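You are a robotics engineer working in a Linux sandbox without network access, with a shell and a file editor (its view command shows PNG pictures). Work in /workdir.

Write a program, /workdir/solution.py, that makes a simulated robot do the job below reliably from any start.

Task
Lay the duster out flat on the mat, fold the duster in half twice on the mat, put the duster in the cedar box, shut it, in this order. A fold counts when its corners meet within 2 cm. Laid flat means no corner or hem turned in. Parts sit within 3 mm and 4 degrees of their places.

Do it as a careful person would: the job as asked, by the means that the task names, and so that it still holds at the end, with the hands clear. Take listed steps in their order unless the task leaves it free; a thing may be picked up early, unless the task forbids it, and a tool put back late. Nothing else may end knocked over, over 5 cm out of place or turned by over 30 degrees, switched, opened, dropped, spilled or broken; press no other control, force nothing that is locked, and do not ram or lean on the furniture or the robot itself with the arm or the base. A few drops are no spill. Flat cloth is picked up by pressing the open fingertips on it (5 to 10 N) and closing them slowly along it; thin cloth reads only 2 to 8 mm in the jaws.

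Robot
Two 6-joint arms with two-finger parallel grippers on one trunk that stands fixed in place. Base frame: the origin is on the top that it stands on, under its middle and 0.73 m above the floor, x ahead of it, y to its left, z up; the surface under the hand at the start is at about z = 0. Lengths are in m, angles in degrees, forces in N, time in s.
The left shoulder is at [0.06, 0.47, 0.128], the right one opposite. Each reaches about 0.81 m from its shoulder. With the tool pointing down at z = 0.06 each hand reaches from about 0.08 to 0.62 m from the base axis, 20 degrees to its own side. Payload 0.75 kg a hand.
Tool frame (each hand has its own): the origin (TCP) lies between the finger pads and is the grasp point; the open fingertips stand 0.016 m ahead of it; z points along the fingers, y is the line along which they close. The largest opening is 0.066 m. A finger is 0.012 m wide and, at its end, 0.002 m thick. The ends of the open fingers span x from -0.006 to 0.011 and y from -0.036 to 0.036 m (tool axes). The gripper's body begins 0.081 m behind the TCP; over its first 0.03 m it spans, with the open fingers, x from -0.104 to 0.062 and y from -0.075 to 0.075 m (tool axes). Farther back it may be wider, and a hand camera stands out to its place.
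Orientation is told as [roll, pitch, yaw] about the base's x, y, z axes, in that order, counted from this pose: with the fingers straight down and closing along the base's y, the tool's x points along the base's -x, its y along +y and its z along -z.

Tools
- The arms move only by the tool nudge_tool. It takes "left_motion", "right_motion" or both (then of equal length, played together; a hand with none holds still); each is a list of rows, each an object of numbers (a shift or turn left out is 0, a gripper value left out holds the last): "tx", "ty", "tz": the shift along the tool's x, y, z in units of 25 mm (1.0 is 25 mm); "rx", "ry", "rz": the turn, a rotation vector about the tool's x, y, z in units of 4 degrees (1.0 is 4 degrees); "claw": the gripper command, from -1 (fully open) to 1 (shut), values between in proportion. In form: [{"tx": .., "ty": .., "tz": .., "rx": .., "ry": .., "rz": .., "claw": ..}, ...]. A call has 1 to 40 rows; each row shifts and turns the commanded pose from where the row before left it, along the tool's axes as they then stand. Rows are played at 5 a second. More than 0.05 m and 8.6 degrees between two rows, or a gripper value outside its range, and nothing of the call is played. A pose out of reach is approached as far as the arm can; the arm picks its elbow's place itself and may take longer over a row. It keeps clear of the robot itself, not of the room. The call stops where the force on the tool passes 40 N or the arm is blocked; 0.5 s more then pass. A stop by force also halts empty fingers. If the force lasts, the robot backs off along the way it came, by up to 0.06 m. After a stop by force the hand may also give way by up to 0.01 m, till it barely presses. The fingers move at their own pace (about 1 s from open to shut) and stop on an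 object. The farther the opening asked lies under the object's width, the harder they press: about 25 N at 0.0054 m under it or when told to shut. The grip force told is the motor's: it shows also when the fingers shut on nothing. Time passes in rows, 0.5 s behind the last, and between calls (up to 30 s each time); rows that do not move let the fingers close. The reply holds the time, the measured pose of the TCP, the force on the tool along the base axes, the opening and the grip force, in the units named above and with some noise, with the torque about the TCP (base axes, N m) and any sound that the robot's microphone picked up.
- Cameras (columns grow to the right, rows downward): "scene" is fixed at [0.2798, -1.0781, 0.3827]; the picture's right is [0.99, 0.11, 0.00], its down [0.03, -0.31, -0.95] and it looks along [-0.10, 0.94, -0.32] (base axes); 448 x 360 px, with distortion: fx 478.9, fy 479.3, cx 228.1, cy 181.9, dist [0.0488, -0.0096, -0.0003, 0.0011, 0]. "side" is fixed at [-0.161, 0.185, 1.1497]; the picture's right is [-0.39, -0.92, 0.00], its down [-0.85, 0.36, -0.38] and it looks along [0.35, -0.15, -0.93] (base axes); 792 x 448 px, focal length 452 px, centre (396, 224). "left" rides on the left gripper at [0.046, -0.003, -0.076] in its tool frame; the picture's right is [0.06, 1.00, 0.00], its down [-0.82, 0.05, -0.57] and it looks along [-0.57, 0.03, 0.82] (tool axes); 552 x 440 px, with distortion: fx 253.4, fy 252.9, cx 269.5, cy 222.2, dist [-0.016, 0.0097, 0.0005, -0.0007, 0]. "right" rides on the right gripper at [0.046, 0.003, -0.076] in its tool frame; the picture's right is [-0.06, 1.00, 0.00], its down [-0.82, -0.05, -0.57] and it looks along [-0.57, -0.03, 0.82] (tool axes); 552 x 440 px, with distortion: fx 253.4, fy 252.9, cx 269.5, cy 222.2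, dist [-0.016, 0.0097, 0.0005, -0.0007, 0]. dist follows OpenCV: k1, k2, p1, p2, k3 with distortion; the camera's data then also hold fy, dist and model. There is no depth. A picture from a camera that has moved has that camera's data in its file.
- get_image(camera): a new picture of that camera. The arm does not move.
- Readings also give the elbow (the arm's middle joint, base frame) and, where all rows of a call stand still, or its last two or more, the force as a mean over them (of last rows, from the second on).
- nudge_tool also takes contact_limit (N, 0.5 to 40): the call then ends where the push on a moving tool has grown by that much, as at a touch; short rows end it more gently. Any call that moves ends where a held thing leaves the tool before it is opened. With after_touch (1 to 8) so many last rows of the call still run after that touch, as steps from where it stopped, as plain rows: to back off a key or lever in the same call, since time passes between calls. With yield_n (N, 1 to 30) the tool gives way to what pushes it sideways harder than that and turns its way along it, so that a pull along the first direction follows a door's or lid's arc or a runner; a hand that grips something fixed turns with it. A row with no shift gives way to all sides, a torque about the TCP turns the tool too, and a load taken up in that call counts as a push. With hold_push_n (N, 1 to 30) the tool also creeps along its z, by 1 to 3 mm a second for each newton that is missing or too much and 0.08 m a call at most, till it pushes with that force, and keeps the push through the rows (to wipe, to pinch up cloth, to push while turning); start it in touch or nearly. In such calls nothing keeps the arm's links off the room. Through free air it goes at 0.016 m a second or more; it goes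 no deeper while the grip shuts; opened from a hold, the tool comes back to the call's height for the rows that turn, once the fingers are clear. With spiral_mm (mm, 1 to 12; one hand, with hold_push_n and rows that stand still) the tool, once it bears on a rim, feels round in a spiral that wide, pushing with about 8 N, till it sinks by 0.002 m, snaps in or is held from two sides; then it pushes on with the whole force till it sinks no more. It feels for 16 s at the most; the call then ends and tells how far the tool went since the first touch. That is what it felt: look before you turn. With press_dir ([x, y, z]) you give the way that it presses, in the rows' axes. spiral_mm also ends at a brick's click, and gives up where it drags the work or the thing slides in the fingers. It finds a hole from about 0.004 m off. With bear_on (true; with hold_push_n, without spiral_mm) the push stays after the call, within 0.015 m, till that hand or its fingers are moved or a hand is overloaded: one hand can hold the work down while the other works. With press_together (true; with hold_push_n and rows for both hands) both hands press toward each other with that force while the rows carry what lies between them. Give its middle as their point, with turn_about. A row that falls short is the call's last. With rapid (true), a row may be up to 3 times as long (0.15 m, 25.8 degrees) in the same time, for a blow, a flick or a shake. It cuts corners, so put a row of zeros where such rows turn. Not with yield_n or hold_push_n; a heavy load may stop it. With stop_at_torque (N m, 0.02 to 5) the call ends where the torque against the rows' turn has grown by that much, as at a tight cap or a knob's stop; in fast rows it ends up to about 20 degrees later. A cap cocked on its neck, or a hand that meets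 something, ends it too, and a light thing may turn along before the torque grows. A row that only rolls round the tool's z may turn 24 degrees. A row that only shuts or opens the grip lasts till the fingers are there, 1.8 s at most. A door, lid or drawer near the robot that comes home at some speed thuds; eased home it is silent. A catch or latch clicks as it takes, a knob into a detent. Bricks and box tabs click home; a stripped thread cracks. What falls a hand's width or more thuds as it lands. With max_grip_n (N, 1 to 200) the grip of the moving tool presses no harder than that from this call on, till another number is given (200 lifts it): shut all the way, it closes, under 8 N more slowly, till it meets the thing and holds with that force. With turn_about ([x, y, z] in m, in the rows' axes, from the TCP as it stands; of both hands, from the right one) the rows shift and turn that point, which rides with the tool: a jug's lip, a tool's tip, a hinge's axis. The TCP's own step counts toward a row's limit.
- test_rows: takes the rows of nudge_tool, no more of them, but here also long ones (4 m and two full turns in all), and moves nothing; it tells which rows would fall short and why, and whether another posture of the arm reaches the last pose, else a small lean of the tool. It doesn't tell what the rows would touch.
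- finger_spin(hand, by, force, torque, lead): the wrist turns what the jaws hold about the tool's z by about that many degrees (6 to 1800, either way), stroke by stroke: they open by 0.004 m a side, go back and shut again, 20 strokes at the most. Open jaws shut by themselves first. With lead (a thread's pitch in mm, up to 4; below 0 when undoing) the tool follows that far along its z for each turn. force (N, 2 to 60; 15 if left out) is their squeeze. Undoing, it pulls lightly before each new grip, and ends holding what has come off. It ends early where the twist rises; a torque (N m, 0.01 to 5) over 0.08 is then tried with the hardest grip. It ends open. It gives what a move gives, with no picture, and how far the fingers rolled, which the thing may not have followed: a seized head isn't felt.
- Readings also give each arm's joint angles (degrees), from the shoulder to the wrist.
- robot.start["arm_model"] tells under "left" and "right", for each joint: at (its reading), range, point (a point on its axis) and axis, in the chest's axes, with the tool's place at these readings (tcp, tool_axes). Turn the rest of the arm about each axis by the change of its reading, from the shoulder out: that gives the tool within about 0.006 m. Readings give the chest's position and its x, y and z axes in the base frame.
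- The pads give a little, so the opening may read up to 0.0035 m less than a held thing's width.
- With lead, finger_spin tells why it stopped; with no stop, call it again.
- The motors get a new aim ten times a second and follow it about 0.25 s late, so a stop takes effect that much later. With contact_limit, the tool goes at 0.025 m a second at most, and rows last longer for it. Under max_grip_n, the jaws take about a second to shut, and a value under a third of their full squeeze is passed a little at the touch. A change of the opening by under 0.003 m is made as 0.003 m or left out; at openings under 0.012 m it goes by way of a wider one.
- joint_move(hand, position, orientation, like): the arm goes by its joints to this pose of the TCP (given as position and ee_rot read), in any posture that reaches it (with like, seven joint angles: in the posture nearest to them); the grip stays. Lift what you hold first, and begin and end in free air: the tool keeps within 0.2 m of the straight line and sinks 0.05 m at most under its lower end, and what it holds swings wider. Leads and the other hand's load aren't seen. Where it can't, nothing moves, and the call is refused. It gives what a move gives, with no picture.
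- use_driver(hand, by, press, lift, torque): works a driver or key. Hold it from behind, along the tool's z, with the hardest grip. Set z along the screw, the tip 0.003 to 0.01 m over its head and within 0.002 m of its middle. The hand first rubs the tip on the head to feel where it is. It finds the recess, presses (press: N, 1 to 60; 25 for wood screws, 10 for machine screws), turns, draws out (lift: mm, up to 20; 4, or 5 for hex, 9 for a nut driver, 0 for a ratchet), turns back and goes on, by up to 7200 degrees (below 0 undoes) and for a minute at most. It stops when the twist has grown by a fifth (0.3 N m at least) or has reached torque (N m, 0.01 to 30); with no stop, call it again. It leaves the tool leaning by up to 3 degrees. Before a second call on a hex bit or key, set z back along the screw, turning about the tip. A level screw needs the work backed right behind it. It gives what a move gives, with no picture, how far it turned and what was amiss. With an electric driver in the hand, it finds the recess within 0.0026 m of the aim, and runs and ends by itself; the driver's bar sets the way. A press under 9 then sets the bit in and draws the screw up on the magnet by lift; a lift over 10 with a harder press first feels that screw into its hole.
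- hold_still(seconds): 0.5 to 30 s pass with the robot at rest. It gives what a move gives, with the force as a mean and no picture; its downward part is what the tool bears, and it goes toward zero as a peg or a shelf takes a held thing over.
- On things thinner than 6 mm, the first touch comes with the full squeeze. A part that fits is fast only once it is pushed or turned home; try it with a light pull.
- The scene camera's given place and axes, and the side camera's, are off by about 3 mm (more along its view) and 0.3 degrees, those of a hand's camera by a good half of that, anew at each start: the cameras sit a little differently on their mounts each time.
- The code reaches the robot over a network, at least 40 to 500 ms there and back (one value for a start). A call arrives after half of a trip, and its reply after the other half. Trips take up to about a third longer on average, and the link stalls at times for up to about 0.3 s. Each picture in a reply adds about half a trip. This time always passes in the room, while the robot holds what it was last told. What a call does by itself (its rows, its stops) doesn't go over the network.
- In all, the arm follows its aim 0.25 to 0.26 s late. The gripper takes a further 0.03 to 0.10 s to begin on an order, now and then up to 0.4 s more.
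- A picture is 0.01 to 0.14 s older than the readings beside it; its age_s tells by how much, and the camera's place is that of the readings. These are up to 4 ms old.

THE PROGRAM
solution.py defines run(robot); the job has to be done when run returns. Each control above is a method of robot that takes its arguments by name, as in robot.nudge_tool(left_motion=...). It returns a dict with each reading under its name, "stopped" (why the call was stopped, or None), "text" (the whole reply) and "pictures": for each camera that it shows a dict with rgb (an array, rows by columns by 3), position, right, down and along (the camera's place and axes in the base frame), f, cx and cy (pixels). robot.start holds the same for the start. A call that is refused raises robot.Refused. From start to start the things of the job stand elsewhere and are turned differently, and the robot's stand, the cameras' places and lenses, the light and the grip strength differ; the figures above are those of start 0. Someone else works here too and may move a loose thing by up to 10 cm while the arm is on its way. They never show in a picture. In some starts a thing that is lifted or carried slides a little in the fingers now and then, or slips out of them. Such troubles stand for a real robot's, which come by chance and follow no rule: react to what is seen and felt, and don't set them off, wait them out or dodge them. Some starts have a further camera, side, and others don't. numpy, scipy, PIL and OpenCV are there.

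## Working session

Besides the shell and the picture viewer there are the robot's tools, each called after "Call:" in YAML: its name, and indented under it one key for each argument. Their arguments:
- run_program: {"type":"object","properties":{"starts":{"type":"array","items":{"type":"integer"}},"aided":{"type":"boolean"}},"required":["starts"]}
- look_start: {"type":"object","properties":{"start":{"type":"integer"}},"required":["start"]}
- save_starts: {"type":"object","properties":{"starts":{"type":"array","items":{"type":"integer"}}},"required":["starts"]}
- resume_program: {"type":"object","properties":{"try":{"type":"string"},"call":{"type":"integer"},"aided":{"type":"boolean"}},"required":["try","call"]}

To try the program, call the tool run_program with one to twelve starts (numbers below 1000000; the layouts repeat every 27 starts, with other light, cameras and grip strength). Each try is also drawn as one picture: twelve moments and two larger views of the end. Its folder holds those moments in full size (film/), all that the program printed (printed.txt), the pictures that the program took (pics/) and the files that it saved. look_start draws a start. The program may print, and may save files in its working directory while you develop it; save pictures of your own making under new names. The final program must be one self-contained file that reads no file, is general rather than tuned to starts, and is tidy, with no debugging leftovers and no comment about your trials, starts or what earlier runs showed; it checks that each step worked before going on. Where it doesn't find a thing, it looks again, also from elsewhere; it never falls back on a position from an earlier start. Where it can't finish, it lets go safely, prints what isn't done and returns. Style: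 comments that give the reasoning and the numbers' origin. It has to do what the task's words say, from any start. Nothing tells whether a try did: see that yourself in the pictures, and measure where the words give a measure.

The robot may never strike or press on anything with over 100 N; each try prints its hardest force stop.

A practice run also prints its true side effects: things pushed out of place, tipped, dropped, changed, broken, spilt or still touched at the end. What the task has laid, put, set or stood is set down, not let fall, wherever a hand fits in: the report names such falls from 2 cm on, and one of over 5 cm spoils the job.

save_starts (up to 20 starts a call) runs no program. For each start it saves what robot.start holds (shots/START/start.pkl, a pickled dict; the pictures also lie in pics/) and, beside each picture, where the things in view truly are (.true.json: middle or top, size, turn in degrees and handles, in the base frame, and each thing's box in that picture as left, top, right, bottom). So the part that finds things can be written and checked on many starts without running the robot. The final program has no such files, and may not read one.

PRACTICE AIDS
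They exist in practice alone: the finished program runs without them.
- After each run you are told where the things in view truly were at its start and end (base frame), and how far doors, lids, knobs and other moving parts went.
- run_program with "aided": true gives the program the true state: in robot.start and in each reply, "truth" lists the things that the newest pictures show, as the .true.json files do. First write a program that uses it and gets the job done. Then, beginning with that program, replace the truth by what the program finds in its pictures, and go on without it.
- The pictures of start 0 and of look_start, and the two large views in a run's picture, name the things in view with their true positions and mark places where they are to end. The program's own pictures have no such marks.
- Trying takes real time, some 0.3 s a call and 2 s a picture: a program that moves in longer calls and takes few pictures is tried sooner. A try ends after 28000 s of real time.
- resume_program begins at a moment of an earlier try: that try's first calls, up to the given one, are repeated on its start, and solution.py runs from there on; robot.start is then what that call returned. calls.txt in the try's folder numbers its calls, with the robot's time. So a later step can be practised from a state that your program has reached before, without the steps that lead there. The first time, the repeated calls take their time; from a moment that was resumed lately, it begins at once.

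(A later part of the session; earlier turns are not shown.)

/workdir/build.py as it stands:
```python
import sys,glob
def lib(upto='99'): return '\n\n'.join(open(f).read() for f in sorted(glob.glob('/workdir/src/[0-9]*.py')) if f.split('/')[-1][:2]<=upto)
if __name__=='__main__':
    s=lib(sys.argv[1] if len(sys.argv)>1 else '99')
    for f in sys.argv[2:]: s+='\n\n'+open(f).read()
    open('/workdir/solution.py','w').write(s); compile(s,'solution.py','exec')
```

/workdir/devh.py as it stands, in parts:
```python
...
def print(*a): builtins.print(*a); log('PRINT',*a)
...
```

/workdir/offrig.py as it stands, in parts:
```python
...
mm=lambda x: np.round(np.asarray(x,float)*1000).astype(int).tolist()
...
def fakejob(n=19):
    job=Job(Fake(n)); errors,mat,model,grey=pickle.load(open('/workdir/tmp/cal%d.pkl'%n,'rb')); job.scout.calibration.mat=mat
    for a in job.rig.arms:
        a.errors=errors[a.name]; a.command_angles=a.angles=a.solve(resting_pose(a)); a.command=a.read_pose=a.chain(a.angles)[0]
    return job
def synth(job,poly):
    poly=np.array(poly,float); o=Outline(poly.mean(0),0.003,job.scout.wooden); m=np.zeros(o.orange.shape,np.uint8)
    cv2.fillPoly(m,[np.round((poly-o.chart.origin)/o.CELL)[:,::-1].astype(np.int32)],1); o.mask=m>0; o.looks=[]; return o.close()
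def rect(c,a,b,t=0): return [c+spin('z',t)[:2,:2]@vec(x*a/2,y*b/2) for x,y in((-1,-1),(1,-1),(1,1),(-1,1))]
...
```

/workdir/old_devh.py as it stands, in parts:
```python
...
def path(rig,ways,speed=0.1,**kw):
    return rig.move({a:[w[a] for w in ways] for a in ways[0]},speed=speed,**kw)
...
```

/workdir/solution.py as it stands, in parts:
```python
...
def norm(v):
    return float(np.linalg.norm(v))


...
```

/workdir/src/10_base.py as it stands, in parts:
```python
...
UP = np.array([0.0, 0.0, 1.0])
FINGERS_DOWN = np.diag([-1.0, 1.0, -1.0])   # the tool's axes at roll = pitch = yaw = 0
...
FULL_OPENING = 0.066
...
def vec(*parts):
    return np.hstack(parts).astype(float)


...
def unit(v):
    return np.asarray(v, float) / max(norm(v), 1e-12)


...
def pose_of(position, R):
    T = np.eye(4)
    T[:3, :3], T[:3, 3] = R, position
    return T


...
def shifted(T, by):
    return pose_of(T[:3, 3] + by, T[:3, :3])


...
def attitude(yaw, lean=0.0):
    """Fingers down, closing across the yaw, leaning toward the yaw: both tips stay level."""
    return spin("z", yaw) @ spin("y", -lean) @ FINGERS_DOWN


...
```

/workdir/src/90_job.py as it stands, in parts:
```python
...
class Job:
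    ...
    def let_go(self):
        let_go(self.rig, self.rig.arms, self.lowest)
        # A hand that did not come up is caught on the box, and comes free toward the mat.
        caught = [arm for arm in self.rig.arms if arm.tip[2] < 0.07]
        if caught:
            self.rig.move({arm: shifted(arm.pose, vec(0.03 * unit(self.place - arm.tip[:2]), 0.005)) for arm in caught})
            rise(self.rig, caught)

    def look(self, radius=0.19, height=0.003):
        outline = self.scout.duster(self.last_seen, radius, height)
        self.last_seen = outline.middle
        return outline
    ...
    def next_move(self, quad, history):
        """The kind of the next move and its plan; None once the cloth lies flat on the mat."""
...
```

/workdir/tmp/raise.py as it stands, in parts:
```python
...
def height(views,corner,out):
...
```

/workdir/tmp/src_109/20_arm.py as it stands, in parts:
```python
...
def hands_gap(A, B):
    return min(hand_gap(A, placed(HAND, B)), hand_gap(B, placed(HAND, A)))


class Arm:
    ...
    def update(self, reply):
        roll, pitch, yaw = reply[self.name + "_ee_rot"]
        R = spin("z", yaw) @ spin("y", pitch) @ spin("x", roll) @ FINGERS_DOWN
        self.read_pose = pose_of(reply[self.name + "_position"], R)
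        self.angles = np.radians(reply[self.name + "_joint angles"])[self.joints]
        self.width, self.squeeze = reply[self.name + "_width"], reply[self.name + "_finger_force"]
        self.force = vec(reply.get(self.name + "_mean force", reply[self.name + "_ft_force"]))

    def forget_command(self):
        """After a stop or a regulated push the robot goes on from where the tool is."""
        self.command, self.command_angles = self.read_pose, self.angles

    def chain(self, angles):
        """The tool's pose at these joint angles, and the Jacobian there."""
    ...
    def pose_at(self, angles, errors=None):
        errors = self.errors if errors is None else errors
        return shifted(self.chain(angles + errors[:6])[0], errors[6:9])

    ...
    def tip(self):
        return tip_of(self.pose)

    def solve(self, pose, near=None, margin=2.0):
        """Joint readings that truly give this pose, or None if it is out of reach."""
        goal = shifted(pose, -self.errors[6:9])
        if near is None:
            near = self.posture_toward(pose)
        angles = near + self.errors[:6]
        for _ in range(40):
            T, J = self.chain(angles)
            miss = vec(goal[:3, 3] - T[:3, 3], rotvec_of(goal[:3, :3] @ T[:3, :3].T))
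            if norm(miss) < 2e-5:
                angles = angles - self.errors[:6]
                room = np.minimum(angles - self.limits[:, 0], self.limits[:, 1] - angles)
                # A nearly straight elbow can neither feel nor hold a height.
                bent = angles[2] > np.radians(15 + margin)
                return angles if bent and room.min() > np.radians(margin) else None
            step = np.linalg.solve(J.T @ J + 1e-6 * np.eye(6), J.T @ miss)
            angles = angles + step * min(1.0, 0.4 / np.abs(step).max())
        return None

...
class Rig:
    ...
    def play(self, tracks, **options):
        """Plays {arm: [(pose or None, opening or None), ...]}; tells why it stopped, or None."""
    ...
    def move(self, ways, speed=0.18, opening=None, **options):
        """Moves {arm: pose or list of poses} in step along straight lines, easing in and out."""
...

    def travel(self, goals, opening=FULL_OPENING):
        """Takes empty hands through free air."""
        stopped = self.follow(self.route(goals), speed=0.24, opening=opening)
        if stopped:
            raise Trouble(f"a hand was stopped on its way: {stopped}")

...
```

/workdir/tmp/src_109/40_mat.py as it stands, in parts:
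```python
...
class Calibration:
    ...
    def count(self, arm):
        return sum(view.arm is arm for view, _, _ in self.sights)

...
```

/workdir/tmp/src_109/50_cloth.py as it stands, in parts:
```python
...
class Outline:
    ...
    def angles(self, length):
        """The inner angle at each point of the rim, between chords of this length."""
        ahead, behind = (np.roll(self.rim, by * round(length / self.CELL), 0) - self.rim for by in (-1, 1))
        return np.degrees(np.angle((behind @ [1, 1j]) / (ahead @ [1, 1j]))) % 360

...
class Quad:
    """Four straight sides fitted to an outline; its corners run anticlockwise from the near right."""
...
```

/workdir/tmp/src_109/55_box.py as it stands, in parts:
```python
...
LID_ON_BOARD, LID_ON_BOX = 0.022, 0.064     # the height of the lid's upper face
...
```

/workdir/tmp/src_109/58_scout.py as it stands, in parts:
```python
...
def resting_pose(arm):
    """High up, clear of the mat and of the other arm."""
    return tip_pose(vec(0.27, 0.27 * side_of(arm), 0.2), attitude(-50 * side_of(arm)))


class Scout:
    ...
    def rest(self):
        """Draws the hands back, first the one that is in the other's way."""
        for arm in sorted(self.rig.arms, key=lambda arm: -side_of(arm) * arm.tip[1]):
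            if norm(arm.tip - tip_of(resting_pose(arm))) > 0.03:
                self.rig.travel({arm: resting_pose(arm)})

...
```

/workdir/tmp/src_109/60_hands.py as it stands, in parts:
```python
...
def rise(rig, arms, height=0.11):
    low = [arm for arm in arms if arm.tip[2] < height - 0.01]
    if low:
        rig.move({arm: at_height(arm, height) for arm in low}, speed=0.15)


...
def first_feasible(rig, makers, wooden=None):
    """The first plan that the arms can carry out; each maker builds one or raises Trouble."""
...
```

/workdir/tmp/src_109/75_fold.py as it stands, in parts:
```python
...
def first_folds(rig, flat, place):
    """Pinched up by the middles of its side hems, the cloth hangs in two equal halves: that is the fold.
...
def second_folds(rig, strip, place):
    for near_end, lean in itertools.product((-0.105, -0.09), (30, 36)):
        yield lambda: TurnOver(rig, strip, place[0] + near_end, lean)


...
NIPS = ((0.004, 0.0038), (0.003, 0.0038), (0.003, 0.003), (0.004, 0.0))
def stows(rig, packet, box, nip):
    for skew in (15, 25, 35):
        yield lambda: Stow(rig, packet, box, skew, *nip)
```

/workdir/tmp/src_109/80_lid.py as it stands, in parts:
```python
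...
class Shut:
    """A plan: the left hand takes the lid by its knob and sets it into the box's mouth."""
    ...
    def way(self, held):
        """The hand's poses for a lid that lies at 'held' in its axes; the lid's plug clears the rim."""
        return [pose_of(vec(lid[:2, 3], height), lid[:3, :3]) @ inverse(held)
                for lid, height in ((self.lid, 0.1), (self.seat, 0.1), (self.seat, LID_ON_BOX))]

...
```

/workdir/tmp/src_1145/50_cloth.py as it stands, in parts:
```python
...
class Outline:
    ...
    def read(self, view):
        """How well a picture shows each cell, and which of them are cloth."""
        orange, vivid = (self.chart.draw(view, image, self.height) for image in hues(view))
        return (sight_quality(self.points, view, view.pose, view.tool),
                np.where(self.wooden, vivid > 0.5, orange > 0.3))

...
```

```bash
cd /workdir && python3 - <<'EOF'
def sub(path, old, new):
    s=open(path).read(); assert s.count(old)==1,(path,old,s.count(old)); open(path,'w').write(s.replace(old,new))
A='src/20_arm.py'
sub(A,'''    def travel(self, goals, opening=FULL_OPENING):
        """Takes empty hands through free air."""
''','''    def bend(self, arm):
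        """Bends a straight elbow by the joints: there, their friction reads as a force that stops other moves."""
        # The shoulder and the wrist make up for the elbow, so that the hand keeps its height and its attitude.
        pose = arm.chain(arm.angles + np.radians([0, -20, 35, 0, -15, 0]))[0]
        R = pose[:3, :3] @ FINGERS_DOWN
        turns = vec(np.arctan2(R[2, 1], R[2, 2]), -np.arcsin(R[2, 0]), np.arctan2(R[1, 0], R[0, 0]))
        try:
            reply = self.robot.joint_move(hand=arm.name, position=pose[:3, 3].tolist(),
                                          orientation=np.degrees(turns).tolist())
        except self.robot.Refused:
            return
        self.time = reply["t"]
        for each in self.arms:
            each.update(reply)
        arm.forget_command()

    def travel(self, goals, opening=FULL_OPENING):
        """Takes empty hands through free air."""
''')
sub('src/90_job.py','''            rise(self.rig, caught)
''','''            rise(self.rig, caught)
        for arm in self.rig.arms:
            if arm.angles[2] < np.radians(13) and arm.tip[2] > 0.07:
                self.rig.bend(arm)
''')
EOF
cat > tmp/exp_e.py <<'EOF'
def run(robot):
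    job=Job(robot); rig=job.rig; L,R=rig.arms
    def show(tag):
        print(tag,rig.time,'gap %.3f'%hands_gap(L.pose,R.pose),*[(a.name,a.tip.round(3).tolist(),np.degrees(a.angles).round().tolist(),a.force.tolist(),a.width) for a in rig.arms])
    show('start')
    job.scout.calibration.mat=pose_of([0.158,-0.131,0],np.eye(3))
    job.let_go(); show('bent')
    try: job.scout.rest()
    except Trouble as t: print('rest:',t)
    show('after')
EOF
python3 build.py 99 tmp/exp_e.py
```

```text
(no output)
```

Call:
resume_program:
  try: "109_start110"
  call: 133
  aided: false

```text
start 110: the program ran to its end; ended at 238 s after 5 calls; force stops 1, the hardest at 40 N; side effects: none; picture: runs/111_start110/film.png
truly, at the start (base frame, m): duster middle [0.329, -0.473, 0.015], its own corners [[0.402, -0.538, 0.001], [0.339, -0.585, 0.001], [0.266, -0.367, 0.001], [0.412, -0.475, 0.01]], 36% lying open; mat top [0.158, -0.131, 0.0], turned 90.0 degrees; duster box top [0.288, 0.204, 0.017], turned -180.0 degrees; cedar lid middle [0.063, 0.204, 0.027], turned -90.0 degrees; cedar box middle [0.288, 0.204, 0.035], turned -90.0 degrees; cedar box job board middle [0.183, 0.204, 0.006], turned -90.0 degrees
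truly, at the end (base frame, m): duster middle [0.35, -0.141, 0.008], its own corners [[0.206, -0.193, 0.004], [0.367, 0.002, 0.001], [0.386, -0.024, 0.001], [0.277, -0.193, 0.005]], 51% lying open; mat top [0.158, -0.131, 0.0], turned 90.0 degrees; duster box top [0.288, 0.204, 0.017], turned -180.0 degrees; cedar lid middle [0.063, 0.204, 0.027], turned -90.0 degrees; cedar box middle [0.288, 0.204, 0.035], turned -90.0 degrees; cedar box job board middle [0.183, 0.204, 0.006], turned -90.0 degrees
start 0.0 gap 0.045 ('left', [0.386, -0.037, 0.225], [56.0, 52.0, 5.0, 4.0, 102.0, 23.0], [3.83, -5.8, 4.3], 0.0398) ('right', [0.289, -0.187, 0.256], [52.0, 2.0, 79.0, -1.0, 100.0, -97.0], [-5.79, -7.14, -7.79], 0.0403)
bent 233.1 gap 0.050 ('left', [0.378, -0.025, 0.221], [56.0, 53.0, 4.0, 4.0, 106.0, 24.0], [8.2, -12.4, 10.9], 0.0398) ('right', [0.289, -0.186, 0.256], [52.0, 2.0, 79.0, -1.0, 100.0, -97.0], [-0.5, -0.9, -0.3], 0.0403)
rest: a hand was stopped on its way: out of reach
after 237.8 gap 0.090 ('left', [0.383, -0.01, 0.218], [55.0, 53.0, 5.0, 4.0, 109.0, 22.0], [6.6, -9.8, 1.6], 0.0658) ('right', [0.271, -0.268, 0.199], [44.0, -12.0, 106.0, 0.0, 86.0, -7.0], [6.7, 7.1, 4.7], 0.066)
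```

```bash
cd /workdir && python3 build.py
```

```text
(no output)
```

```bash
cd /workdir && python3 - <<'EOF'
def sub(path, old, new):
    s=open(path).read(); assert s.count(old)==1,(path,old,s.count(old)); open(path,'w').write(s.replace(old,new))
A='src/20_arm.py'
sub(A,'''        pose = arm.chain(arm.angles + np.radians([0, -20, 35, 0, -15, 0]))[0]
''','''        posture = np.zeros(7)
        posture[arm.joints] = np.degrees(arm.angles) + (0, -20, 35, 0, -15, 0)
        pose = arm.chain(np.radians(posture[arm.joints]))[0]
''')
sub(A,'''orientation=np.degrees(turns).tolist())''','''orientation=np.degrees(turns).tolist(), like=posture.tolist())''')
EOF
cat > tmp/exp_e.py <<'EOF'
class W:
    def __init__(s,r): s.r=r; s.start=r.start; s.Refused=r.Refused
    def __getattr__(s,n): return getattr(s.r,n)
    def joint_move(s,**k):
        print(k)
        try: r=s.r.joint_move(**k)
        except s.Refused as e: print('REFUSED',e); raise
        print(r['stopped'],'|',r['text'][:300].replace('\n',' ; '),'...',r['text'][-200:].replace('\n',' ; ')); return r
def run(robot):
    job=Job(W(robot)); rig=job.rig; L,R=rig.arms
    def show(tag):
        print(tag,rig.time,'gap %.3f'%hands_gap(L.pose,R.pose),*[(a.name,a.tip.round(3).tolist(),np.degrees(a.angles).round().tolist(),a.force.tolist(),a.width) for a in rig.arms])
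    print(np.degrees(L.limits).round().tolist())
    job.scout.calibration.mat=pose_of([0.158,-0.131,0],np.eye(3))
    job.let_go(); show('bent')
    if L.angles[2]<0.25:
        rig.bend(L); show('again')
    if L.angles[2]<0.25:
        print(rig.move({L:shifted(L.pose,0.05*unit(L.shoulder-L.pose[:3,3]))},speed=0.03)); show('pulled')
    try: job.scout.rest()
    except Trouble as t: print('rest:',t)
    show('after')
EOF
python3 build.py 99 tmp/exp_e.py
```

```text
(no output)
```

Call:
resume_program:
  try: "109_start110"
  call: 133
  aided: false

```text
start 110: the program ran to its end; ended at 240 s after 7 calls; force stops 3, the hardest at 40 N; side effects: none; picture: runs/112_start110/film.png
truly, at the start (base frame, m): duster middle [0.329, -0.473, 0.015], its own corners [[0.402, -0.538, 0.001], [0.339, -0.585, 0.001], [0.266, -0.367, 0.001], [0.412, -0.475, 0.01]], 36% lying open; mat top [0.158, -0.131, 0.0], turned 90.0 degrees; duster box top [0.288, 0.204, 0.017], turned -180.0 degrees; cedar lid middle [0.063, 0.204, 0.027], turned -90.0 degrees; cedar box middle [0.288, 0.204, 0.035], turned -90.0 degrees; cedar box job board middle [0.183, 0.204, 0.006], turned -90.0 degrees
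truly, at the end (base frame, m): duster middle [0.35, -0.141, 0.008], its own corners [[0.206, -0.193, 0.004], [0.367, 0.002, 0.001], [0.386, -0.024, 0.001], [0.277, -0.193, 0.005]], 51% lying open; mat top [0.158, -0.131, 0.0], turned 90.0 degrees; duster box top [0.288, 0.204, 0.017], turned -180.0 degrees; cedar lid middle [0.063, 0.204, 0.027], turned -90.0 degrees; cedar box middle [0.288, 0.204, 0.035], turned -90.0 degrees; cedar box job board middle [0.183, 0.204, 0.006], turned -90.0 degrees
1] ; left_ee_rot: [-9.8, -13.4, -32.3] ; left_ft_force: [15.9, -23.7, 18.7] ; left_ft_torque: [0.3, 0.05, 0.08] ; left_width: 0.0398 ; left_finger_force: 0.0 ; left_joint angles: [55.9, 53.0, 0.0, 4.1, 3.9, 106.7, 24.0] ; left_elbow: [0.2139, 0.2422, 0.2609] ; right_po ... , 0.0, 1.0]] ; stops so far: 3, the hardest at 40 N ; stopped (left hand): the force on the tool passed its limit at 40 N (the readings are from after the stop); the commanded pose is now the measured one
bent 233.1 gap 0.050 ('left', [0.378, -0.024, 0.217], [56.0, 53.0, 4.0, 4.0, 107.0, 24.0], [15.9, -23.7, 18.7], 0.0398) ('right', [0.289, -0.186, 0.256], [52.0, 2.0, 79.0, -1.0, 100.0, -97.0], [-0.5, -0.9, -0.3], 0.0403)
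{'hand': 'left', 'position': [0.35964113486549604, 0.003315514904037309, 0.2480642135227832], 'orientation': [-10.225825102473957, -13.244357167632758, -31.324927558704577], 'like': [55.900000000000006, 33.0, 0.0, 39.1, 3.9, 91.7, 24.000000000000004]}
stopped (left hand): the force on the tool passed its limit at 40 N (the readings are from after the stop); the commanded pose is now the measured one | t: 234.6 ; left_position: [0.3689, -0.0098, 0.2321] ; left_ee_rot: [-8.6, -10.3, -32.0] ; left_ft_force: [16.5, -24.0, 21.1] ; left_ft_torque: [0.24, 0.12, 0.02] ; left_width: 0.0398 ; left_finger_force: 0.1 ; left_joint angles: [55.9, 52.8, 0.0, 4.0, 4.0, 110.3, 24.9] ; left_elbow: [0.2139, 0.2421, 0.2619] ; right_p ... , 0.0, 1.0]] ; stops so far: 4, the hardest at 40 N ; stopped (left hand): the force on the tool passed its limit at 40 N (the readings are from after the stop); the commanded pose is now the measured one
again 234.6 gap 0.054 ('left', [0.37, -0.013, 0.217], [56.0, 53.0, 4.0, 4.0, 110.0, 25.0], [16.5, -24.0, 21.1], 0.0398) ('right', [0.289, -0.186, 0.256], [52.0, 2.0, 79.0, -1.0, 100.0, -97.0], [-0.7, -0.2, -0.4], 0.0403)
stopped in row 3 (left hand): the force on the tool passed its limit at 40 N (the readings are from after the stop); the commanded pose is now the measured one
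pulled 235.7 gap 0.054 ('left', [0.369, -0.012, 0.215], [56.0, 53.0, 4.0, 4.0, 110.0, 25.0], [13.7, -21.6, 16.8], 0.0398) ('right', [0.289, -0.186, 0.256], [52.0, 2.0, 79.0, -1.0, 100.0, -97.0], [-0.4, -0.4, 0.0], 0.0403)
rest: a hand was stopped on its way: out of reach
after 240.4 gap 0.092 ('left', [0.374, 0.001, 0.212], [55.0, 53.0, 5.0, 4.0, 113.0, 23.0], [3.8, -5.4, -2.3], 0.0658) ('right', [0.27, -0.268, 0.198], [44.0, -12.0, 106.0, 0.0, 87.0, -7.0], [7.1, 7.6, 3.7], 0.066)
```

```bash
cd /workdir && python3 build.py
```

```text
(no output)
```

View /workdir/runs/111_start110/film.png

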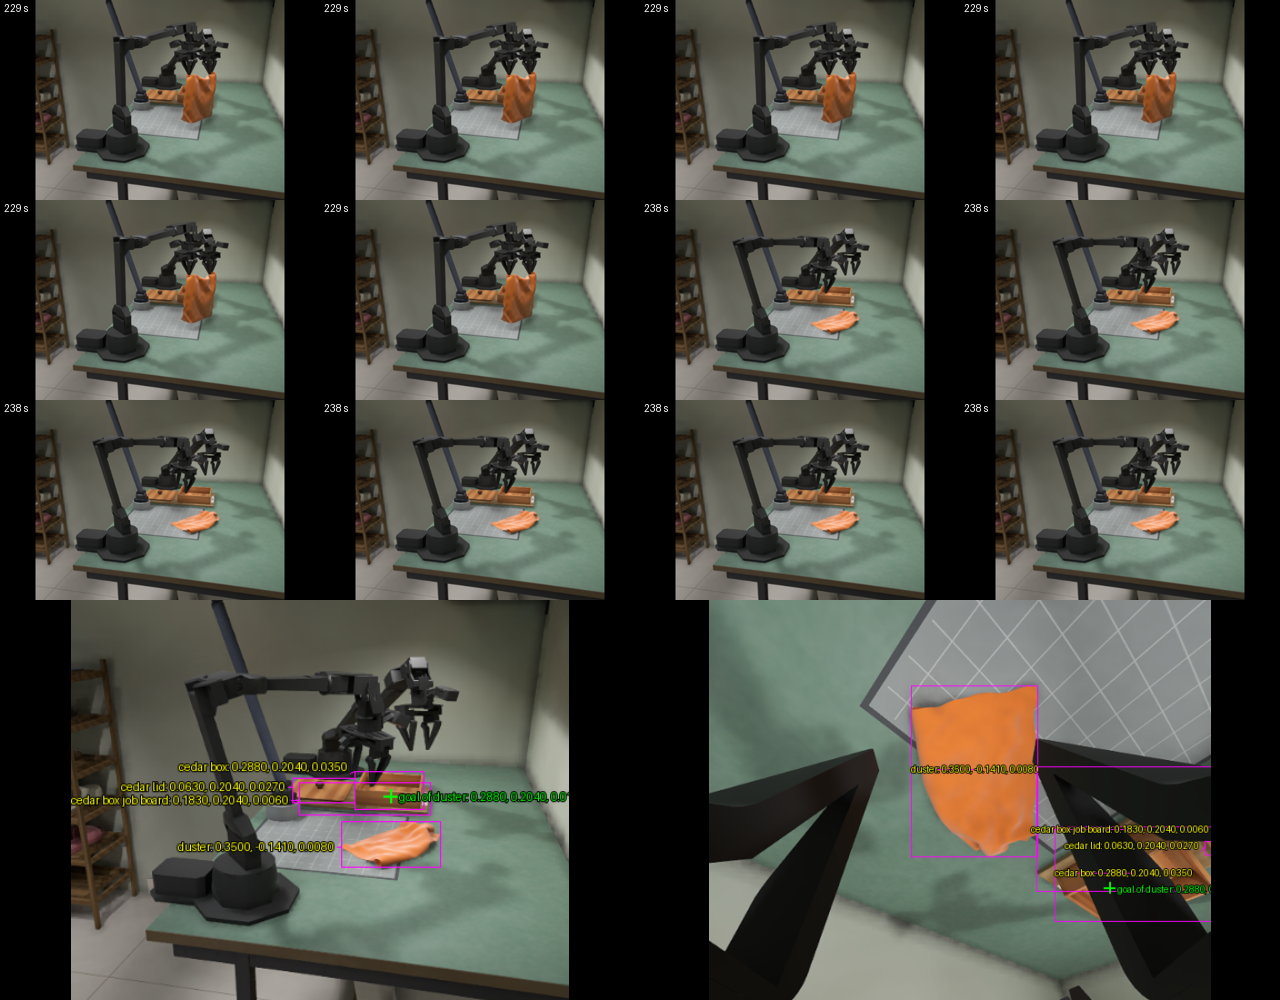

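```bash
cd /workdir && python3 - <<'EOF'
def sub(path, old, new):
    s=open(path).read(); assert s.count(old)==1,(path,old,s.count(old)); open(path,'w').write(s.replace(old,new))
A='src/20_arm.py'
sub(A,'(0, -20, 35, 0, -15, 0)','(0, 3, 11, 0, -14, 0)')
sub(A,'''        """Bends a straight elbow by the joints: there, their friction reads as a force that stops other moves."""
        # The shoulder and the wrist make up for the elbow, so that the hand keeps its height and its attitude.
''','''        """Bends a straight elbow; the hand keeps its attitude and sinks by 8 cm.

        On a straight arm, the friction of a shoulder and an elbow that turn opposite ways reads as
        40 N along it, and stops the move.  So here they both turn the same way.
        """
''')
sub('src/90_job.py','arm.angles[2] < np.radians(13) and arm.tip[2] > 0.07','arm.angles[2] < np.radians(10) and arm.tip[2] > 0.15')
EOF
cat > tmp/exp_e.py <<'EOF'
def run(robot):
    job=Job(robot); rig=job.rig; L,R=rig.arms
    def show(tag):
        print(tag,rig.time,'gap %.3f'%hands_gap(L.pose,R.pose),L.tip.round(3).tolist(),np.degrees(L.angles).round().tolist(),L.force.tolist())
    job.scout.calibration.mat=pose_of([0.158,-0.131,0],np.eye(3))
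    job.let_go(); show('bent')
    if L.angles[2]<0.17:
        print(rig.move({L:L.pose_at(L.angles+np.radians([0,3,11,0,-14,0]))},speed=0.15)); show('nudged')
    try: job.scout.rest()
    except Trouble as t: print('rest:',t)
    show('after')
EOF
python3 build.py 99 tmp/exp_e.py
```

```text
(no output)
```

Call:
resume_program:
  try: "109_start110"
  call: 133
  aided: false

```text
start 110: the program ran to its end; ended at 239 s after 6 calls; force stops 1, the hardest at 40 N; side effects: none; picture: runs/113_start110/film.png
truly, at the start (base frame, m): duster middle [0.329, -0.473, 0.015], its own corners [[0.402, -0.538, 0.001], [0.339, -0.585, 0.001], [0.266, -0.367, 0.001], [0.412, -0.475, 0.01]], 36% lying open; mat top [0.158, -0.131, 0.0], turned 90.0 degrees; duster box top [0.288, 0.204, 0.017], turned -180.0 degrees; cedar lid middle [0.063, 0.204, 0.027], turned -90.0 degrees; cedar box middle [0.288, 0.204, 0.035], turned -90.0 degrees; cedar box job board middle [0.183, 0.204, 0.006], turned -90.0 degrees
truly, at the end (base frame, m): duster middle [0.35, -0.141, 0.008], its own corners [[0.206, -0.193, 0.004], [0.367, 0.002, 0.001], [0.386, -0.024, 0.001], [0.277, -0.193, 0.005]], 51% lying open; mat top [0.158, -0.131, 0.0], turned 90.0 degrees; duster box top [0.288, 0.204, 0.017], turned -180.0 degrees; cedar lid middle [0.063, 0.204, 0.027], turned -90.0 degrees; cedar box middle [0.288, 0.204, 0.035], turned -90.0 degrees; cedar box job board middle [0.183, 0.204, 0.006], turned -90.0 degrees
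bent 232.8 gap 0.079 [0.406, -0.069, 0.135] [56.0, 60.0, 7.0, 4.0, 93.0, 23.0] [3.3, -5.1, 4.6]
stopped in row 4 (left hand): the force on the tool passed its limit at 40 N (the readings are from after the stop); the commanded pose is now the measured one
nudged 234.1 gap 0.094 [0.408, -0.071, 0.075] [56.0, 67.0, 5.0, 4.0, 92.0, 23.0] [4.4, -6.2, -3.9]
rest: a hand was stopped on its way: out of reach
after 238.7 gap 0.103 [0.41, -0.051, 0.093] [55.0, 65.0, 5.0, 4.0, 97.0, 21.0] [7.7, -12.7, -2.3]
```

```bash
cd /workdir && python3 build.py
```

```text
(no output)
```

```bash
cd /workdir && sed -i 's/(0, 3, 11, 0, -14, 0)/(0, -1, 27, 0, -26, 0)/' src/20_arm.py && sed -i 's/np.radians(10) and arm.tip\[2\] > 0.15/np.radians(10) and arm.tip[2] > 0.2/' src/90_job.py && cat > tmp/exp_e.py <<'EOF'
def run(robot):
    job=Job(robot); rig=job.rig; L,R=rig.arms
    def show(tag):
        print(tag,rig.time,'gap %.3f'%hands_gap(L.pose,R.pose),L.tip.round(3).tolist(),np.degrees(L.angles).round().tolist(),L.force.tolist())
    job.scout.calibration.mat=pose_of([0.158,-0.131,0],np.eye(3))
    job.let_go(); show('bent')
    try: job.scout.rest()
    except Trouble as t: print('rest:',t)
    show('after')
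EOF
python3 build.py 99 tmp/exp_e.py
```

```text
(no output)
```

Call:
resume_program:
  try: "109_start110"
  call: 133
  aided: false

```text
start 110: the program ran to its end; ended at 238 s after 5 calls; force stops 2, the hardest at 40 N; side effects: none; picture: runs/114_start110/film.png
truly, at the start (base frame, m): duster middle [0.329, -0.473, 0.015], its own corners [[0.402, -0.538, 0.001], [0.339, -0.585, 0.001], [0.266, -0.367, 0.001], [0.412, -0.475, 0.01]], 36% lying open; mat top [0.158, -0.131, 0.0], turned 90.0 degrees; duster box top [0.288, 0.204, 0.017], turned -180.0 degrees; cedar lid middle [0.063, 0.204, 0.027], turned -90.0 degrees; cedar box middle [0.288, 0.204, 0.035], turned -90.0 degrees; cedar box job board middle [0.183, 0.204, 0.006], turned -90.0 degrees
truly, at the end (base frame, m): duster middle [0.35, -0.141, 0.008], its own corners [[0.206, -0.193, 0.004], [0.367, 0.002, 0.001], [0.386, -0.024, 0.001], [0.277, -0.193, 0.005]], 51% lying open; mat top [0.158, -0.131, 0.0], turned 90.0 degrees; duster box top [0.288, 0.204, 0.017], turned -180.0 degrees; cedar lid middle [0.063, 0.204, 0.027], turned -90.0 degrees; cedar box middle [0.288, 0.204, 0.035], turned -90.0 degrees; cedar box job board middle [0.183, 0.204, 0.006], turned -90.0 degrees
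bent 233.1 gap 0.090 [0.404, -0.065, 0.083] [56.0, 66.0, 4.0, 4.0, 95.0, 24.0] [10.7, -15.5, -2.8]
rest: a hand was stopped on its way: stopped in row 3 (left hand): the force on the tool passed its limit at 40 N (the readings are from after the stop); the commanded pose is now the measured one
after 238.3 gap 0.098 [0.404, -0.049, 0.098] [55.0, 64.0, 5.0, 4.0, 98.0, 22.0] [15.4, -21.5, 11.5]
```

```bash
cd /workdir && python3 build.py
```

```text
(no output)
```

```bash
cd /workdir && cat > tmp/exp_e.py <<'EOF'
def run(robot):
    job=Job(robot); rig=job.rig; L,R=rig.arms
    def show(tag):
        print(tag,rig.time,L.tip.round(3).tolist(),np.degrees(L.angles).round(1).tolist(),L.force.tolist())
    job.scout.calibration.mat=pose_of([0.158,-0.131,0],np.eye(3))
    a,b=L.points[2]-L.points[1],L.points[4]-L.points[2]
    print('limits',np.degrees(L.limits[2]),'straight at',np.degrees(L.rest_angles[2]-np.arccos(unit(a)@unit(b))))
    for k in range(2):
        out=unit(L.pose[:3,3]-0.17*L.pose[:3,2]-L.shoulder); p=L.pose
        print(str(rig.play({L:[(shifted(p,out*w),None) for w in (0.01,0.02,0.02)]}))[:40]); show('out')
        print(str(rig.play({L:[(shifted(p,-out*w),None) for w in (0.0,0.045,0.06,0.06)]}))[:40]); show('in')
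        if L.angles[2]>0.3: break
    try: job.scout.rest()
    except Trouble as t: print('rest:',str(t)[:70])
    show('after')
EOF
python3 build.py 99 tmp/exp_e.py
```

```text
(no output)
```

Call:
resume_program:
  try: "109_start110"
  call: 133
  aided: false

```text
start 110: the program ran to its end; ended at 241 s after 8 calls; force stops 2, the hardest at 40 N; side effects: none; picture: runs/115_start110/film.png
truly, at the start (base frame, m): duster middle [0.329, -0.473, 0.015], its own corners [[0.402, -0.538, 0.001], [0.339, -0.585, 0.001], [0.266, -0.367, 0.001], [0.412, -0.475, 0.01]], 36% lying open; mat top [0.158, -0.131, 0.0], turned 90.0 degrees; duster box top [0.288, 0.204, 0.017], turned -180.0 degrees; cedar lid middle [0.063, 0.204, 0.027], turned -90.0 degrees; cedar box middle [0.288, 0.204, 0.035], turned -90.0 degrees; cedar box job board middle [0.183, 0.204, 0.006], turned -90.0 degrees
truly, at the end (base frame, m): duster middle [0.35, -0.141, 0.008], its own corners [[0.206, -0.193, 0.004], [0.367, 0.002, 0.001], [0.386, -0.024, 0.001], [0.277, -0.193, 0.005]], 51% lying open; mat top [0.158, -0.131, 0.0], turned 90.0 degrees; duster box top [0.288, 0.204, 0.017], turned -180.0 degrees; cedar lid middle [0.063, 0.204, 0.027], turned -90.0 degrees; cedar box middle [0.288, 0.204, 0.035], turned -90.0 degrees; cedar box job board middle [0.183, 0.204, 0.006], turned -90.0 degrees
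limits [  2. 178.] straight at 11.240339146391396
None
out 232.5 [0.389, -0.04, 0.215] [55.9, 51.2, 9.5, 3.7, 99.1, 23.0] [-0.8, 1.3, -7.3]
stopped in row 3 (left hand): the force 
in 234.0 [0.38, -0.026, 0.225] [55.9, 52.3, 4.3, 3.7, 105.7, 22.7] [10.2, -14.7, 12.9]
None
out 234.8 [0.38, -0.027, 0.225] [55.9, 52.0, 4.8, 3.7, 105.2, 22.7] [-0.4, 1.2, -0.5]
stopped in row 2 (left hand): the force 
in 236.1 [0.376, -0.02, 0.212] [55.9, 52.3, 6.2, 3.6, 107.2, 22.6] [-4.3, 5.2, -7.5]
rest: a hand was stopped on its way: out of reach
after 240.8 [0.378, -0.003, 0.216] [54.8, 52.5, 4.5, 3.6, 111.2, 20.7] [10.6, -15.2, 4.4]
```

```bash
cd /workdir && python3 build.py
```

```text
(no output)
```

```bash
cd /workdir && cp tmp/src_109/20_arm.py src/20_arm.py && python3 - <<'EOF'
def sub(path, old, new):
    s=open(path).read(); assert s.count(old)==1,(path,old,s.count(old)); open(path,'w').write(s.replace(old,new))
sub('src/90_job.py','''        for arm in self.rig.arms:
            if arm.angles[2] < np.radians(10) and arm.tip[2] > 0.2:
                self.rig.bend(arm)
''','')
sub('src/20_arm.py','''                # A nearly straight elbow can neither feel nor hold a height.
                bent = angles[2] > np.radians(15 + margin)
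''','''                # The elbow is straight at 11 degrees; if it passes that, it bends backward into its stop.
                bent = angles[2] > np.radians(20 + margin)
''')
EOF
cat > tmp/exp_e.py <<'EOF'
def run(robot):
    job=Job(robot); rig=job.rig; L,R=rig.arms
    def show(tag):
        print(tag,rig.time,L.tip.round(3).tolist(),np.degrees(L.angles).round(1).tolist(),L.force.tolist())
    job.scout.calibration.mat=pose_of([0.158,-0.131,0],np.eye(3))
    for k in range(3):
        out=unit(L.pose[:3,3]-0.17*L.pose[:3,2]-L.shoulder); p=L.pose
        # stretch, sink a little, then come up and in, so that the forearm lags on the right side
        t=[shifted(p,out*0.012),shifted(p,out*0.012-0.02*UP),shifted(p,out*0.012-0.02*UP),shifted(p,0.004*out+0.02*UP),shifted(p,-0.01*out+0.04*UP),shifted(p,-0.05*out+0.04*UP)]
        print(str(rig.play({L:[(x,None) for x in t]}))[:40]); show('in')
        if L.angles[2]>0.3: break
        angles=L.solve(resting_pose(L)); pose=L.chain(angles)[0]; like=np.zeros(7); like[L.joints]=np.degrees(angles)
        Q=pose[:3,:3]@FINGERS_DOWN
        try:
            r=robot.joint_move(hand='left',position=pose[:3,3].tolist(),orientation=np.degrees([np.arctan2(Q[2,1],Q[2,2]),-np.arcsin(Q[2,0]),np.arctan2(Q[1,0],Q[0,0])]).tolist(),like=like.tolist())
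            L.update(r); L.forget_command(); print(str(r['stopped'])[:40]); show('joint')
        except robot.Refused as e: print('refused',str(e)[:200])
        if L.angles[2]>0.3: break
EOF
python3 build.py 99 tmp/exp_e.py
```

```text
(no output)
```

Call:
resume_program:
  try: "109_start110"
  call: 133
  aided: false

```text
start 110: the program ran to its end; ended at 239 s after 8 calls; force stops 3, the hardest at 40 N; side effects: none; picture: runs/116_start110/film.png
truly, at the start (base frame, m): duster middle [0.329, -0.473, 0.015], its own corners [[0.402, -0.538, 0.001], [0.339, -0.585, 0.001], [0.266, -0.367, 0.001], [0.412, -0.475, 0.01]], 36% lying open; mat top [0.158, -0.131, 0.0], turned 90.0 degrees; duster box top [0.288, 0.204, 0.017], turned -180.0 degrees; cedar lid middle [0.063, 0.204, 0.027], turned -90.0 degrees; cedar box middle [0.288, 0.204, 0.035], turned -90.0 degrees; cedar box job board middle [0.183, 0.204, 0.006], turned -90.0 degrees
truly, at the end (base frame, m): duster middle [0.35, -0.141, 0.008], its own corners [[0.206, -0.193, 0.004], [0.367, 0.002, 0.001], [0.386, -0.024, 0.001], [0.277, -0.193, 0.005]], 51% lying open; mat top [0.158, -0.131, 0.0], turned 90.0 degrees; duster box top [0.288, 0.204, 0.017], turned -180.0 degrees; cedar lid middle [0.063, 0.204, 0.027], turned -90.0 degrees; cedar box middle [0.288, 0.204, 0.035], turned -90.0 degrees; cedar box job board middle [0.183, 0.204, 0.006], turned -90.0 degrees
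None
in 232.7 [0.389, -0.04, 0.213] [55.9, 51.2, 9.9, 3.7, 99.1, 23.0] [-0.2, 0.3, -8.1]
stopped (left hand): the force on the to
joint 232.7 [0.387, -0.004, 0.225] [54.3, 51.5, 5.0, 3.4, 109.0, 18.9] [1.9, -2.7, 3.3]
None
in 235.0 [0.387, -0.009, 0.216] [54.5, 51.1, 7.8, 3.4, 107.0, 19.0] [-2.8, 4.5, -9.7]
stopped (left hand): the force on the to
joint 235.0 [0.384, 0.041, 0.239] [51.9, 49.4, 4.9, 2.9, 118.3, 13.4] [14.2, -19.0, 19.0]
None
in 237.4 [0.387, 0.037, 0.231] [51.9, 48.3, 9.0, 2.9, 115.6, 13.3] [-1.1, 1.8, -8.2]
stopped (left hand): the force on the to
joint 237.4 [0.381, 0.067, 0.248] [50.6, 48.0, 5.6, 2.4, 123.6, 9.7] [4.5, -6.0, 5.1]
```

```bash
cd /workdir && python3 build.py && head -12 off.py && grep -n "^def \|^class " src/75_fold.py src/80_lid.py
```

```text
# offline access to the library
import build, pickle, glob, sys, time, warnings, json
exec(build.lib(),globals())
np.set_printoptions(precision=4,suppress=True,linewidth=180)
class FakeRobot:
    def __init__(s,start): s.start=start
src/75_fold.py:3:def first_folds(rig, flat, place):
src/75_fold.py:23:class TurnOver:
src/75_fold.py:134:def second_folds(rig, strip, place):
src/75_fold.py:139:class Bite:
src/75_fold.py:191:class Stow:
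src/75_fold.py:258:def stows(rig, packet, box, nip):
src/80_lid.py:3:class Shut:
```

```bash
cd /workdir && ls tmp/cal*.pkl | tr '\n' ' ' && cat > tmp/reach.py <<'EOF'
import sys; sys.path.insert(0,'/workdir')
import build
base=sys.argv[1]; lib=build.lib; build.lib=lambda *a: lib(*a).replace('np.radians(20 + margin)','np.radians(%s + margin)'%base)
from offrig import *
import re as _re
ns=sorted(int(_re.findall(r'\d+',f)[-1]) for f in glob.glob('/workdir/tmp/cal[0-9]*.pkl'))[-4:]
for n in ns:
    job=fakejob(n); rig=job.rig; job.box=(vec(0.2896,0.2031),0.0); job.scout.rest=lambda:None; job.find_box=lambda:None
    def idx(makers,wood=None):
        k=[0]
        def c():
            for m in makers: k[0]+=1; yield m
        return k[0] if first_feasible(rig,c(),wood) else None
    P=job.place; out=[]
    for d,t in (((0,0),0),((0.012,-0.01),5),((-0.01,0.01),-5)):
        out.append(idx(first_folds(rig,Quad(synth(job,rect(P+d,0.268,0.268,t))),P),job.scout.wooden))
    for t in (0,4): out.append(idx(second_folds(rig,Quad(synth(job,rect(P+vec(0,0.035),0.268,0.137,t))),P),job.scout.wooden))
    for t in (0,5): out.append(idx(stows(rig,Quad(synth(job,rect(P+vec(-0.03,0.035),0.137,0.137,t))),job.box,NIPS[0])))
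    out.append(idx(lambda: Shut(rig.left,(vec(0.063,0.204),0.0),LID_ON_BOARD,job.box,y) for y in (-45,-70,-20,0,-90)))
    for poly,h in ((rect(P,0.26,0.235,3),['hem']),(rect(P+vec(0.1,0),0.22,0.26,0),['flip']),([(0.43,-0.32),(0.43,0.04),(0.25,-0.14)],['corner','ends']),([(0.27,-0.36),(0.33,-0.15),(0.28,-0.01),(0.2,-0.15)],['corner']),([(0.46,-0.32),(0.46,0.04),(0.41,-0.07),(0.33,-0.14),(0.41,-0.21)],['ends','corner','ends'])):
        m=job.next_move(Quad(synth(job,poly)),h); out.append(m[0]+str(mm([g.spot for g in m[1].grips.values()])).replace(' ',''))
    print(base,n,*out,flush=True)
EOF
(timeout 100 python3 tmp/reach.py 15 > tmp/r15.txt 2>&1 & timeout 100 python3 tmp/reach.py 20 > tmp/r20.txt 2>&1; wait); cat tmp/r15.txt tmp/r20.txt
```

```text
tmp/cal100.pkl tmp/cal101.pkl tmp/cal102.pkl tmp/cal103.pkl tmp/cal104.pkl tmp/cal105.pkl tmp/cal106.pkl tmp/cal107.pkl tmp/cal12.pkl tmp/cal13.pkl tmp/cal14.pkl tmp/cal15.pkl tmp/cal16.pkl tmp/cal17.pkl tmp/cal18.pkl tmp/cal19.pkl tmp/cal20.pkl tmp/cal21.pkl tmp/cal22.pkl tmp/cal23.pkl tmp/cal24.pkl tmp/cal25.pkl tmp/cal26.pkl tmp/cal27.pkl tmp/cal28.pkl tmp/cal29.pkl tmp/cal30.pkl tmp/cal31.pkl tmp/cal32.pkl tmp/cal33.pkl tmp/cal34.pkl tmp/cal35.pkl tmp/cal36.pkl tmp/cal37.pkl tmp/cal38.pkl tmp/cal39.pkl tmp/cal40.pkl tmp/cal41.pkl tmp/cal42.pkl tmp/cal43.pkl tmp/cal44.pkl tmp/cal45.pkl tmp/cal46.pkl tmp/cal47.pkl tmp/cal48.pkl tmp/cal49.pkl tmp/cal50.pkl tmp/cal51.pkl tmp/cal52.pkl tmp/cal53.pkl tmp/cal54.pkl tmp/cal55.pkl tmp/cal56.pkl tmp/cal57.pkl tmp/cal58.pkl tmp/cal59.pkl tmp/cal60.pkl tmp/cal61.pkl tmp/cal62.pkl tmp/cal63.pkl tmp/cal64.pkl tmp/cal65.pkl tmp/cal66.pkl tmp/cal67.pkl tmp/cal68.pkl tmp/cal69.pkl tmp/cal70.pkl tmp/cal71.pkl tmp/cal72.pkl tmp/cal73.pkl tmp/cal74.pkl tmp/cal75.pkl tmp/cal76.pkl tmp/cal77.pkl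 tmp/cal78.pkl tmp/cal79.pkl tmp/cal80.pkl tmp/cal81.pkl tmp/cal82.pkl tmp/cal83.pkl tmp/cal84.pkl tmp/cal85.pkl tmp/cal86.pkl tmp/cal87.pkl tmp/cal88.pkl tmp/cal89.pkl tmp/cal90.pkl tmp/cal91.pkl tmp/cal92.pkl tmp/cal93.pkl tmp/cal94.pkl tmp/cal95.pkl tmp/cal96.pkl tmp/cal97.pkl tmp/cal98.pkl tmp/cal99.pkl tmp/cal_006_start1.pkl tmp/cal_006_start2.pkl tmp/cal_006_start3.pkl tmp/cal_006_start4.pkl 15 104 1 1 1 1 1 1 1 1 hem[[316,-38],[111,-48]] hem[[221,-48],[221,-252]] hem[[410,3],[278,-129]] ends[[277,-46],[269,-318]] corner[[373,-140]]
15 105 1 1 1 1 1 1 1 1 hem[[316,-37],[111,-47]] hem[[221,-47],[221,-251]] hem[[410,3],[278,-129]] ends[[277,-46],[269,-318]] corner[[373,-140]]
15 106 1 1 1 1 1 1 1 1 hem[[310,-39],[106,-49]] hem[[215,-48],[215,-252]] hem[[410,3],[278,-129]] ends[[277,-46],[269,-318]] corner[[373,-140]]
15 107 1 1 1 1 1 1 1 1 hem[[311,-37],[107,-47]] hem[[216,-46],[216,-250]] hem[[410,3],[278,-129]] ends[[277,-46],[269,-318]] corner[[373,-140]]
20 104 1 1 1 1 1 1 1 1 hem[[316,-38],[111,-48]] hem[[221,-48],[221,-252]] hem[[410,3],[278,-129]] ends[[277,-46],[269,-318]] corner[[373,-140]]
20 105 1 1 1 1 1 1 1 1 hem[[316,-37],[111,-47]] hem[[221,-47],[221,-251]] hem[[410,3],[278,-129]] ends[[277,-46],[269,-318]] corner[[373,-140]]
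20 106 1 1 1 1 1 1 1 1 hem[[310,-39],[106,-49]] hem[[215,-48],[215,-252]] hem[[410,3],[278,-129]] ends[[277,-46],[269,-318]] corner[[373,-140]]
20 107 1 1 1 1 1 1 1 1 hem[[311,-37],[107,-47]] hem[[216,-46],[216,-250]] hem[[410,3],[278,-129]] ends[[277,-46],[269,-318]] corner[[373,-140]]
```

```bash
cd /workdir && python3 build.py && cat > tmp/sm3.py <<'EOF'
import sys; sys.path.insert(0,'/workdir')
from offrig import *
job=fakejob(77); job.box=(vec(0.2896,0.2031),0.0); job.scout.rest=lambda:None; job.find_box=lambda:None
def cut(l):
    r=rect(job.place,0.268,0.268); return Quad(synth(job,[r[0],r[1],r[2]-vec(0,l),r[2]-vec(l,0),r[3]])) if l else Quad(synth(job,r))
for seq in ((0.03,0.03),(0.03,0.022,0.015,0.015),(0.03,0.018,0)):
    job.ironed=[]; h=['hem']
    for l in seq:
        q=cut(l); m=job.next_move(q,h); h.append(m and m[0]); print(mm(q.blunt.max()),m and m[0],end='; ')
    print()
E={108:[[0.232,0.142,0.025],[0.221,0.152,0.018],[0.219,0.149,0.021],[0.224,0.141,0.019]],109:[[0.222,0.14,0.023],[0.217,0.141,0.021],[0.217,0.139,0.019],[0.219,0.138,0.018]],
111:[[0.201,0.156,0.02],[0.204,0.153,0.022],[0.211,0.148,0.027],[0.205,0.167,0.018]],113:[[0.226,0.149,0.025],[0.237,0.138,0.02],[0.232,0.137,0.019],[0.243,0.148,0.034]],
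114:[[0.229,0.138,0.02],[0.232,0.141,0.018],[0.232,0.139,0.03],[0.225,0.14,0.02]],115:[[0.226,0.144,0.019],[0.229,0.146,0.018],[0.231,0.147,0.028],[0.227,0.148,0.021]],
116:[[0.21,0.137,0.029],[0.221,0.14,0.024],[0.214,0.138,0.02],[0.227,0.133,0.033]],118:[[0.21,0.164,0.018],[0.21,0.16,0.019],[0.205,0.17,0.027],[0.226,0.161,0.035]],119:[[0.211,0.158,0.022],[0.224,0.148,0.02],[0.223,0.148,0.018],[0.225,0.155,0.029]]}
for k,c in E.items():
    c=np.array(c); d=c[:,None]-c; print(k,round(1000*np.linalg.norm(d,axis=2).max(),1),round(1000*np.linalg.norm(d[...,:2],axis=2).max(),1))
EOF
python3 tmp/sm3.py; diff tmp/solution_109.py solution.py; awk 'length>120' solution.py | wc -l; tail -15 solution.py; grep -nE 'pickle|truth|\bopen\(' solution.py; python3 - <<'EOF'
import dis,builtins,types
src=open('/workdir/solution.py').read(); ns={}; code=compile(src,'s','exec'); exec(code,ns)
def walk(c):
    for i in dis.get_instructions(c):
        if i.opname=='LOAD_GLOBAL' and i.argval not in ns and not hasattr(builtins,i.argval): print('undefined',i.argval,c.co_name)
    for k in c.co_consts:
        if isinstance(k,types.CodeType): walk(k)
walk(code); print('names ok', src.count('def run('), 'times_ironed' in src, '.bend(' in src)
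EOF
```

```text
21 iron; 21 flip; 
21 iron; 16 iron; 10 iron; 10 flip; 
21 iron; 13 iron; 1 None; 
108 16.4 14.9
109 6.5 5.1
111 21.9 19.9
113 21.6 17.0
114 12.2 7.1
115 10.7 5.8
116 19.1 17.5
118 24.2 22.8
119 16.5 16.4
218,219c218,219
<                 # A nearly straight elbow can neither feel nor hold a height.
<                 bent = angles[2] > np.radians(15 + margin)
---
>                 # The elbow is straight at 11 degrees; if it passes that, it bends backward into its stop.
>                 bent = angles[2] > np.radians(20 + margin)
1558,1559c1558,1562
< def lays_by_a_corner(rig, outline, place, near, skew):
<     """One hand hangs the cloth by a sharp corner near a given point: the corner across from it then trails."""
---
> def lays_by_a_corner(rig, outline, place, near, skew, per_metre=300):
>     """One hand hangs the cloth by a sharp corner near a given point: the corner across from it then trails.
> 
>     A metre's distance from that point counts as much as so many degrees of the corner's angle.
>     """
1561c1564
<     corners = sorted(outline.corners(), key=lambda i: angles[i] + 300 * norm(outline.rim[i] - near))
---
>     corners = sorted(outline.corners(), key=lambda i: angles[i] + per_metre * norm(outline.rim[i] - near))
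2009c2012
< MOST_TIME = 2850        # seconds; no lay is begun after that
---
> MOST_TIME = 7000        # seconds; no lay is begun after that
2134a2138,2140
>         if lays[-3:] == ["ends", "corner", "ends"]:
>             # The cloth has rolled up between those ends, and unrolls when it hangs by the corner toward the robot.
>             yield "corner", lays_by_a_corner(rig, outline, place, outline.middle - vec(0.1, 0), skew, per_metre=3000)
2140,2141c2146,2148
<     def times_ironed(self, corner):
<         return sum(norm(corner - done) < 0.05 for done in self.ironed)
---
>     def ironings(self, corner):
>         """How blunt this corner was each time that it was ironed."""
>         return [blunt for place, blunt in self.ironed if norm(corner - place) < 0.05]
2150c2157
<             times = self.times_ironed(quad.corners[index])
---
>             blunt, before = quad.blunt[index], self.ironings(quad.corners[index])
2152c2159,2161
<             curled = quad.is_open() and 0.008 < quad.blunt[index] and (quad.blunt[index] < 0.024 or self.relaid)
---
>             curled = quad.is_open() and 0.008 < blunt and (blunt < 0.024 or self.relaid)
>             # A curl that has given way to the iron is on top; the outline is good to about 2 mm.
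>             yields = not before or (len(before) < 3 and blunt < before[-1] - 0.0025 and not self.is_laid(quad))
2154,2155c2163,2164
<             if (curled and times == 0) or (self.is_laid(quad) and times < 2 and quad.stands_up(index)):
<                 self.ironed.append(quad.corners[index])
---
>             if (curled and yields) or ((curled or self.is_laid(quad)) and len(before) < 2 and quad.stands_up(index)):
>                 self.ironed.append((quad.corners[index], blunt))
2164c2173
<             flip = quad.is_open() and any(map(self.times_ironed, quad.corners[quad.blunt > 0.009]))
---
>             flip = quad.is_open() and any(map(self.ironings, quad.corners[quad.blunt > 0.009]))
0


def run(robot):
    job = Job(robot)
    try:
        job.scout.calibrate()
        job.fold_into_box()
        job.shut()
        print("Done: the duster is folded twice and lies in the shut box.")
    except Trouble as trouble:
        print(f"Gave up: {trouble}.  Not done: {'; '.join(Job.STEPS[job.done:])}.")
    try:
        job.withdraw()
    except Trouble as trouble:
        print(f"The hands could not be drawn back: {trouble}.")
names ok 1 False False
```

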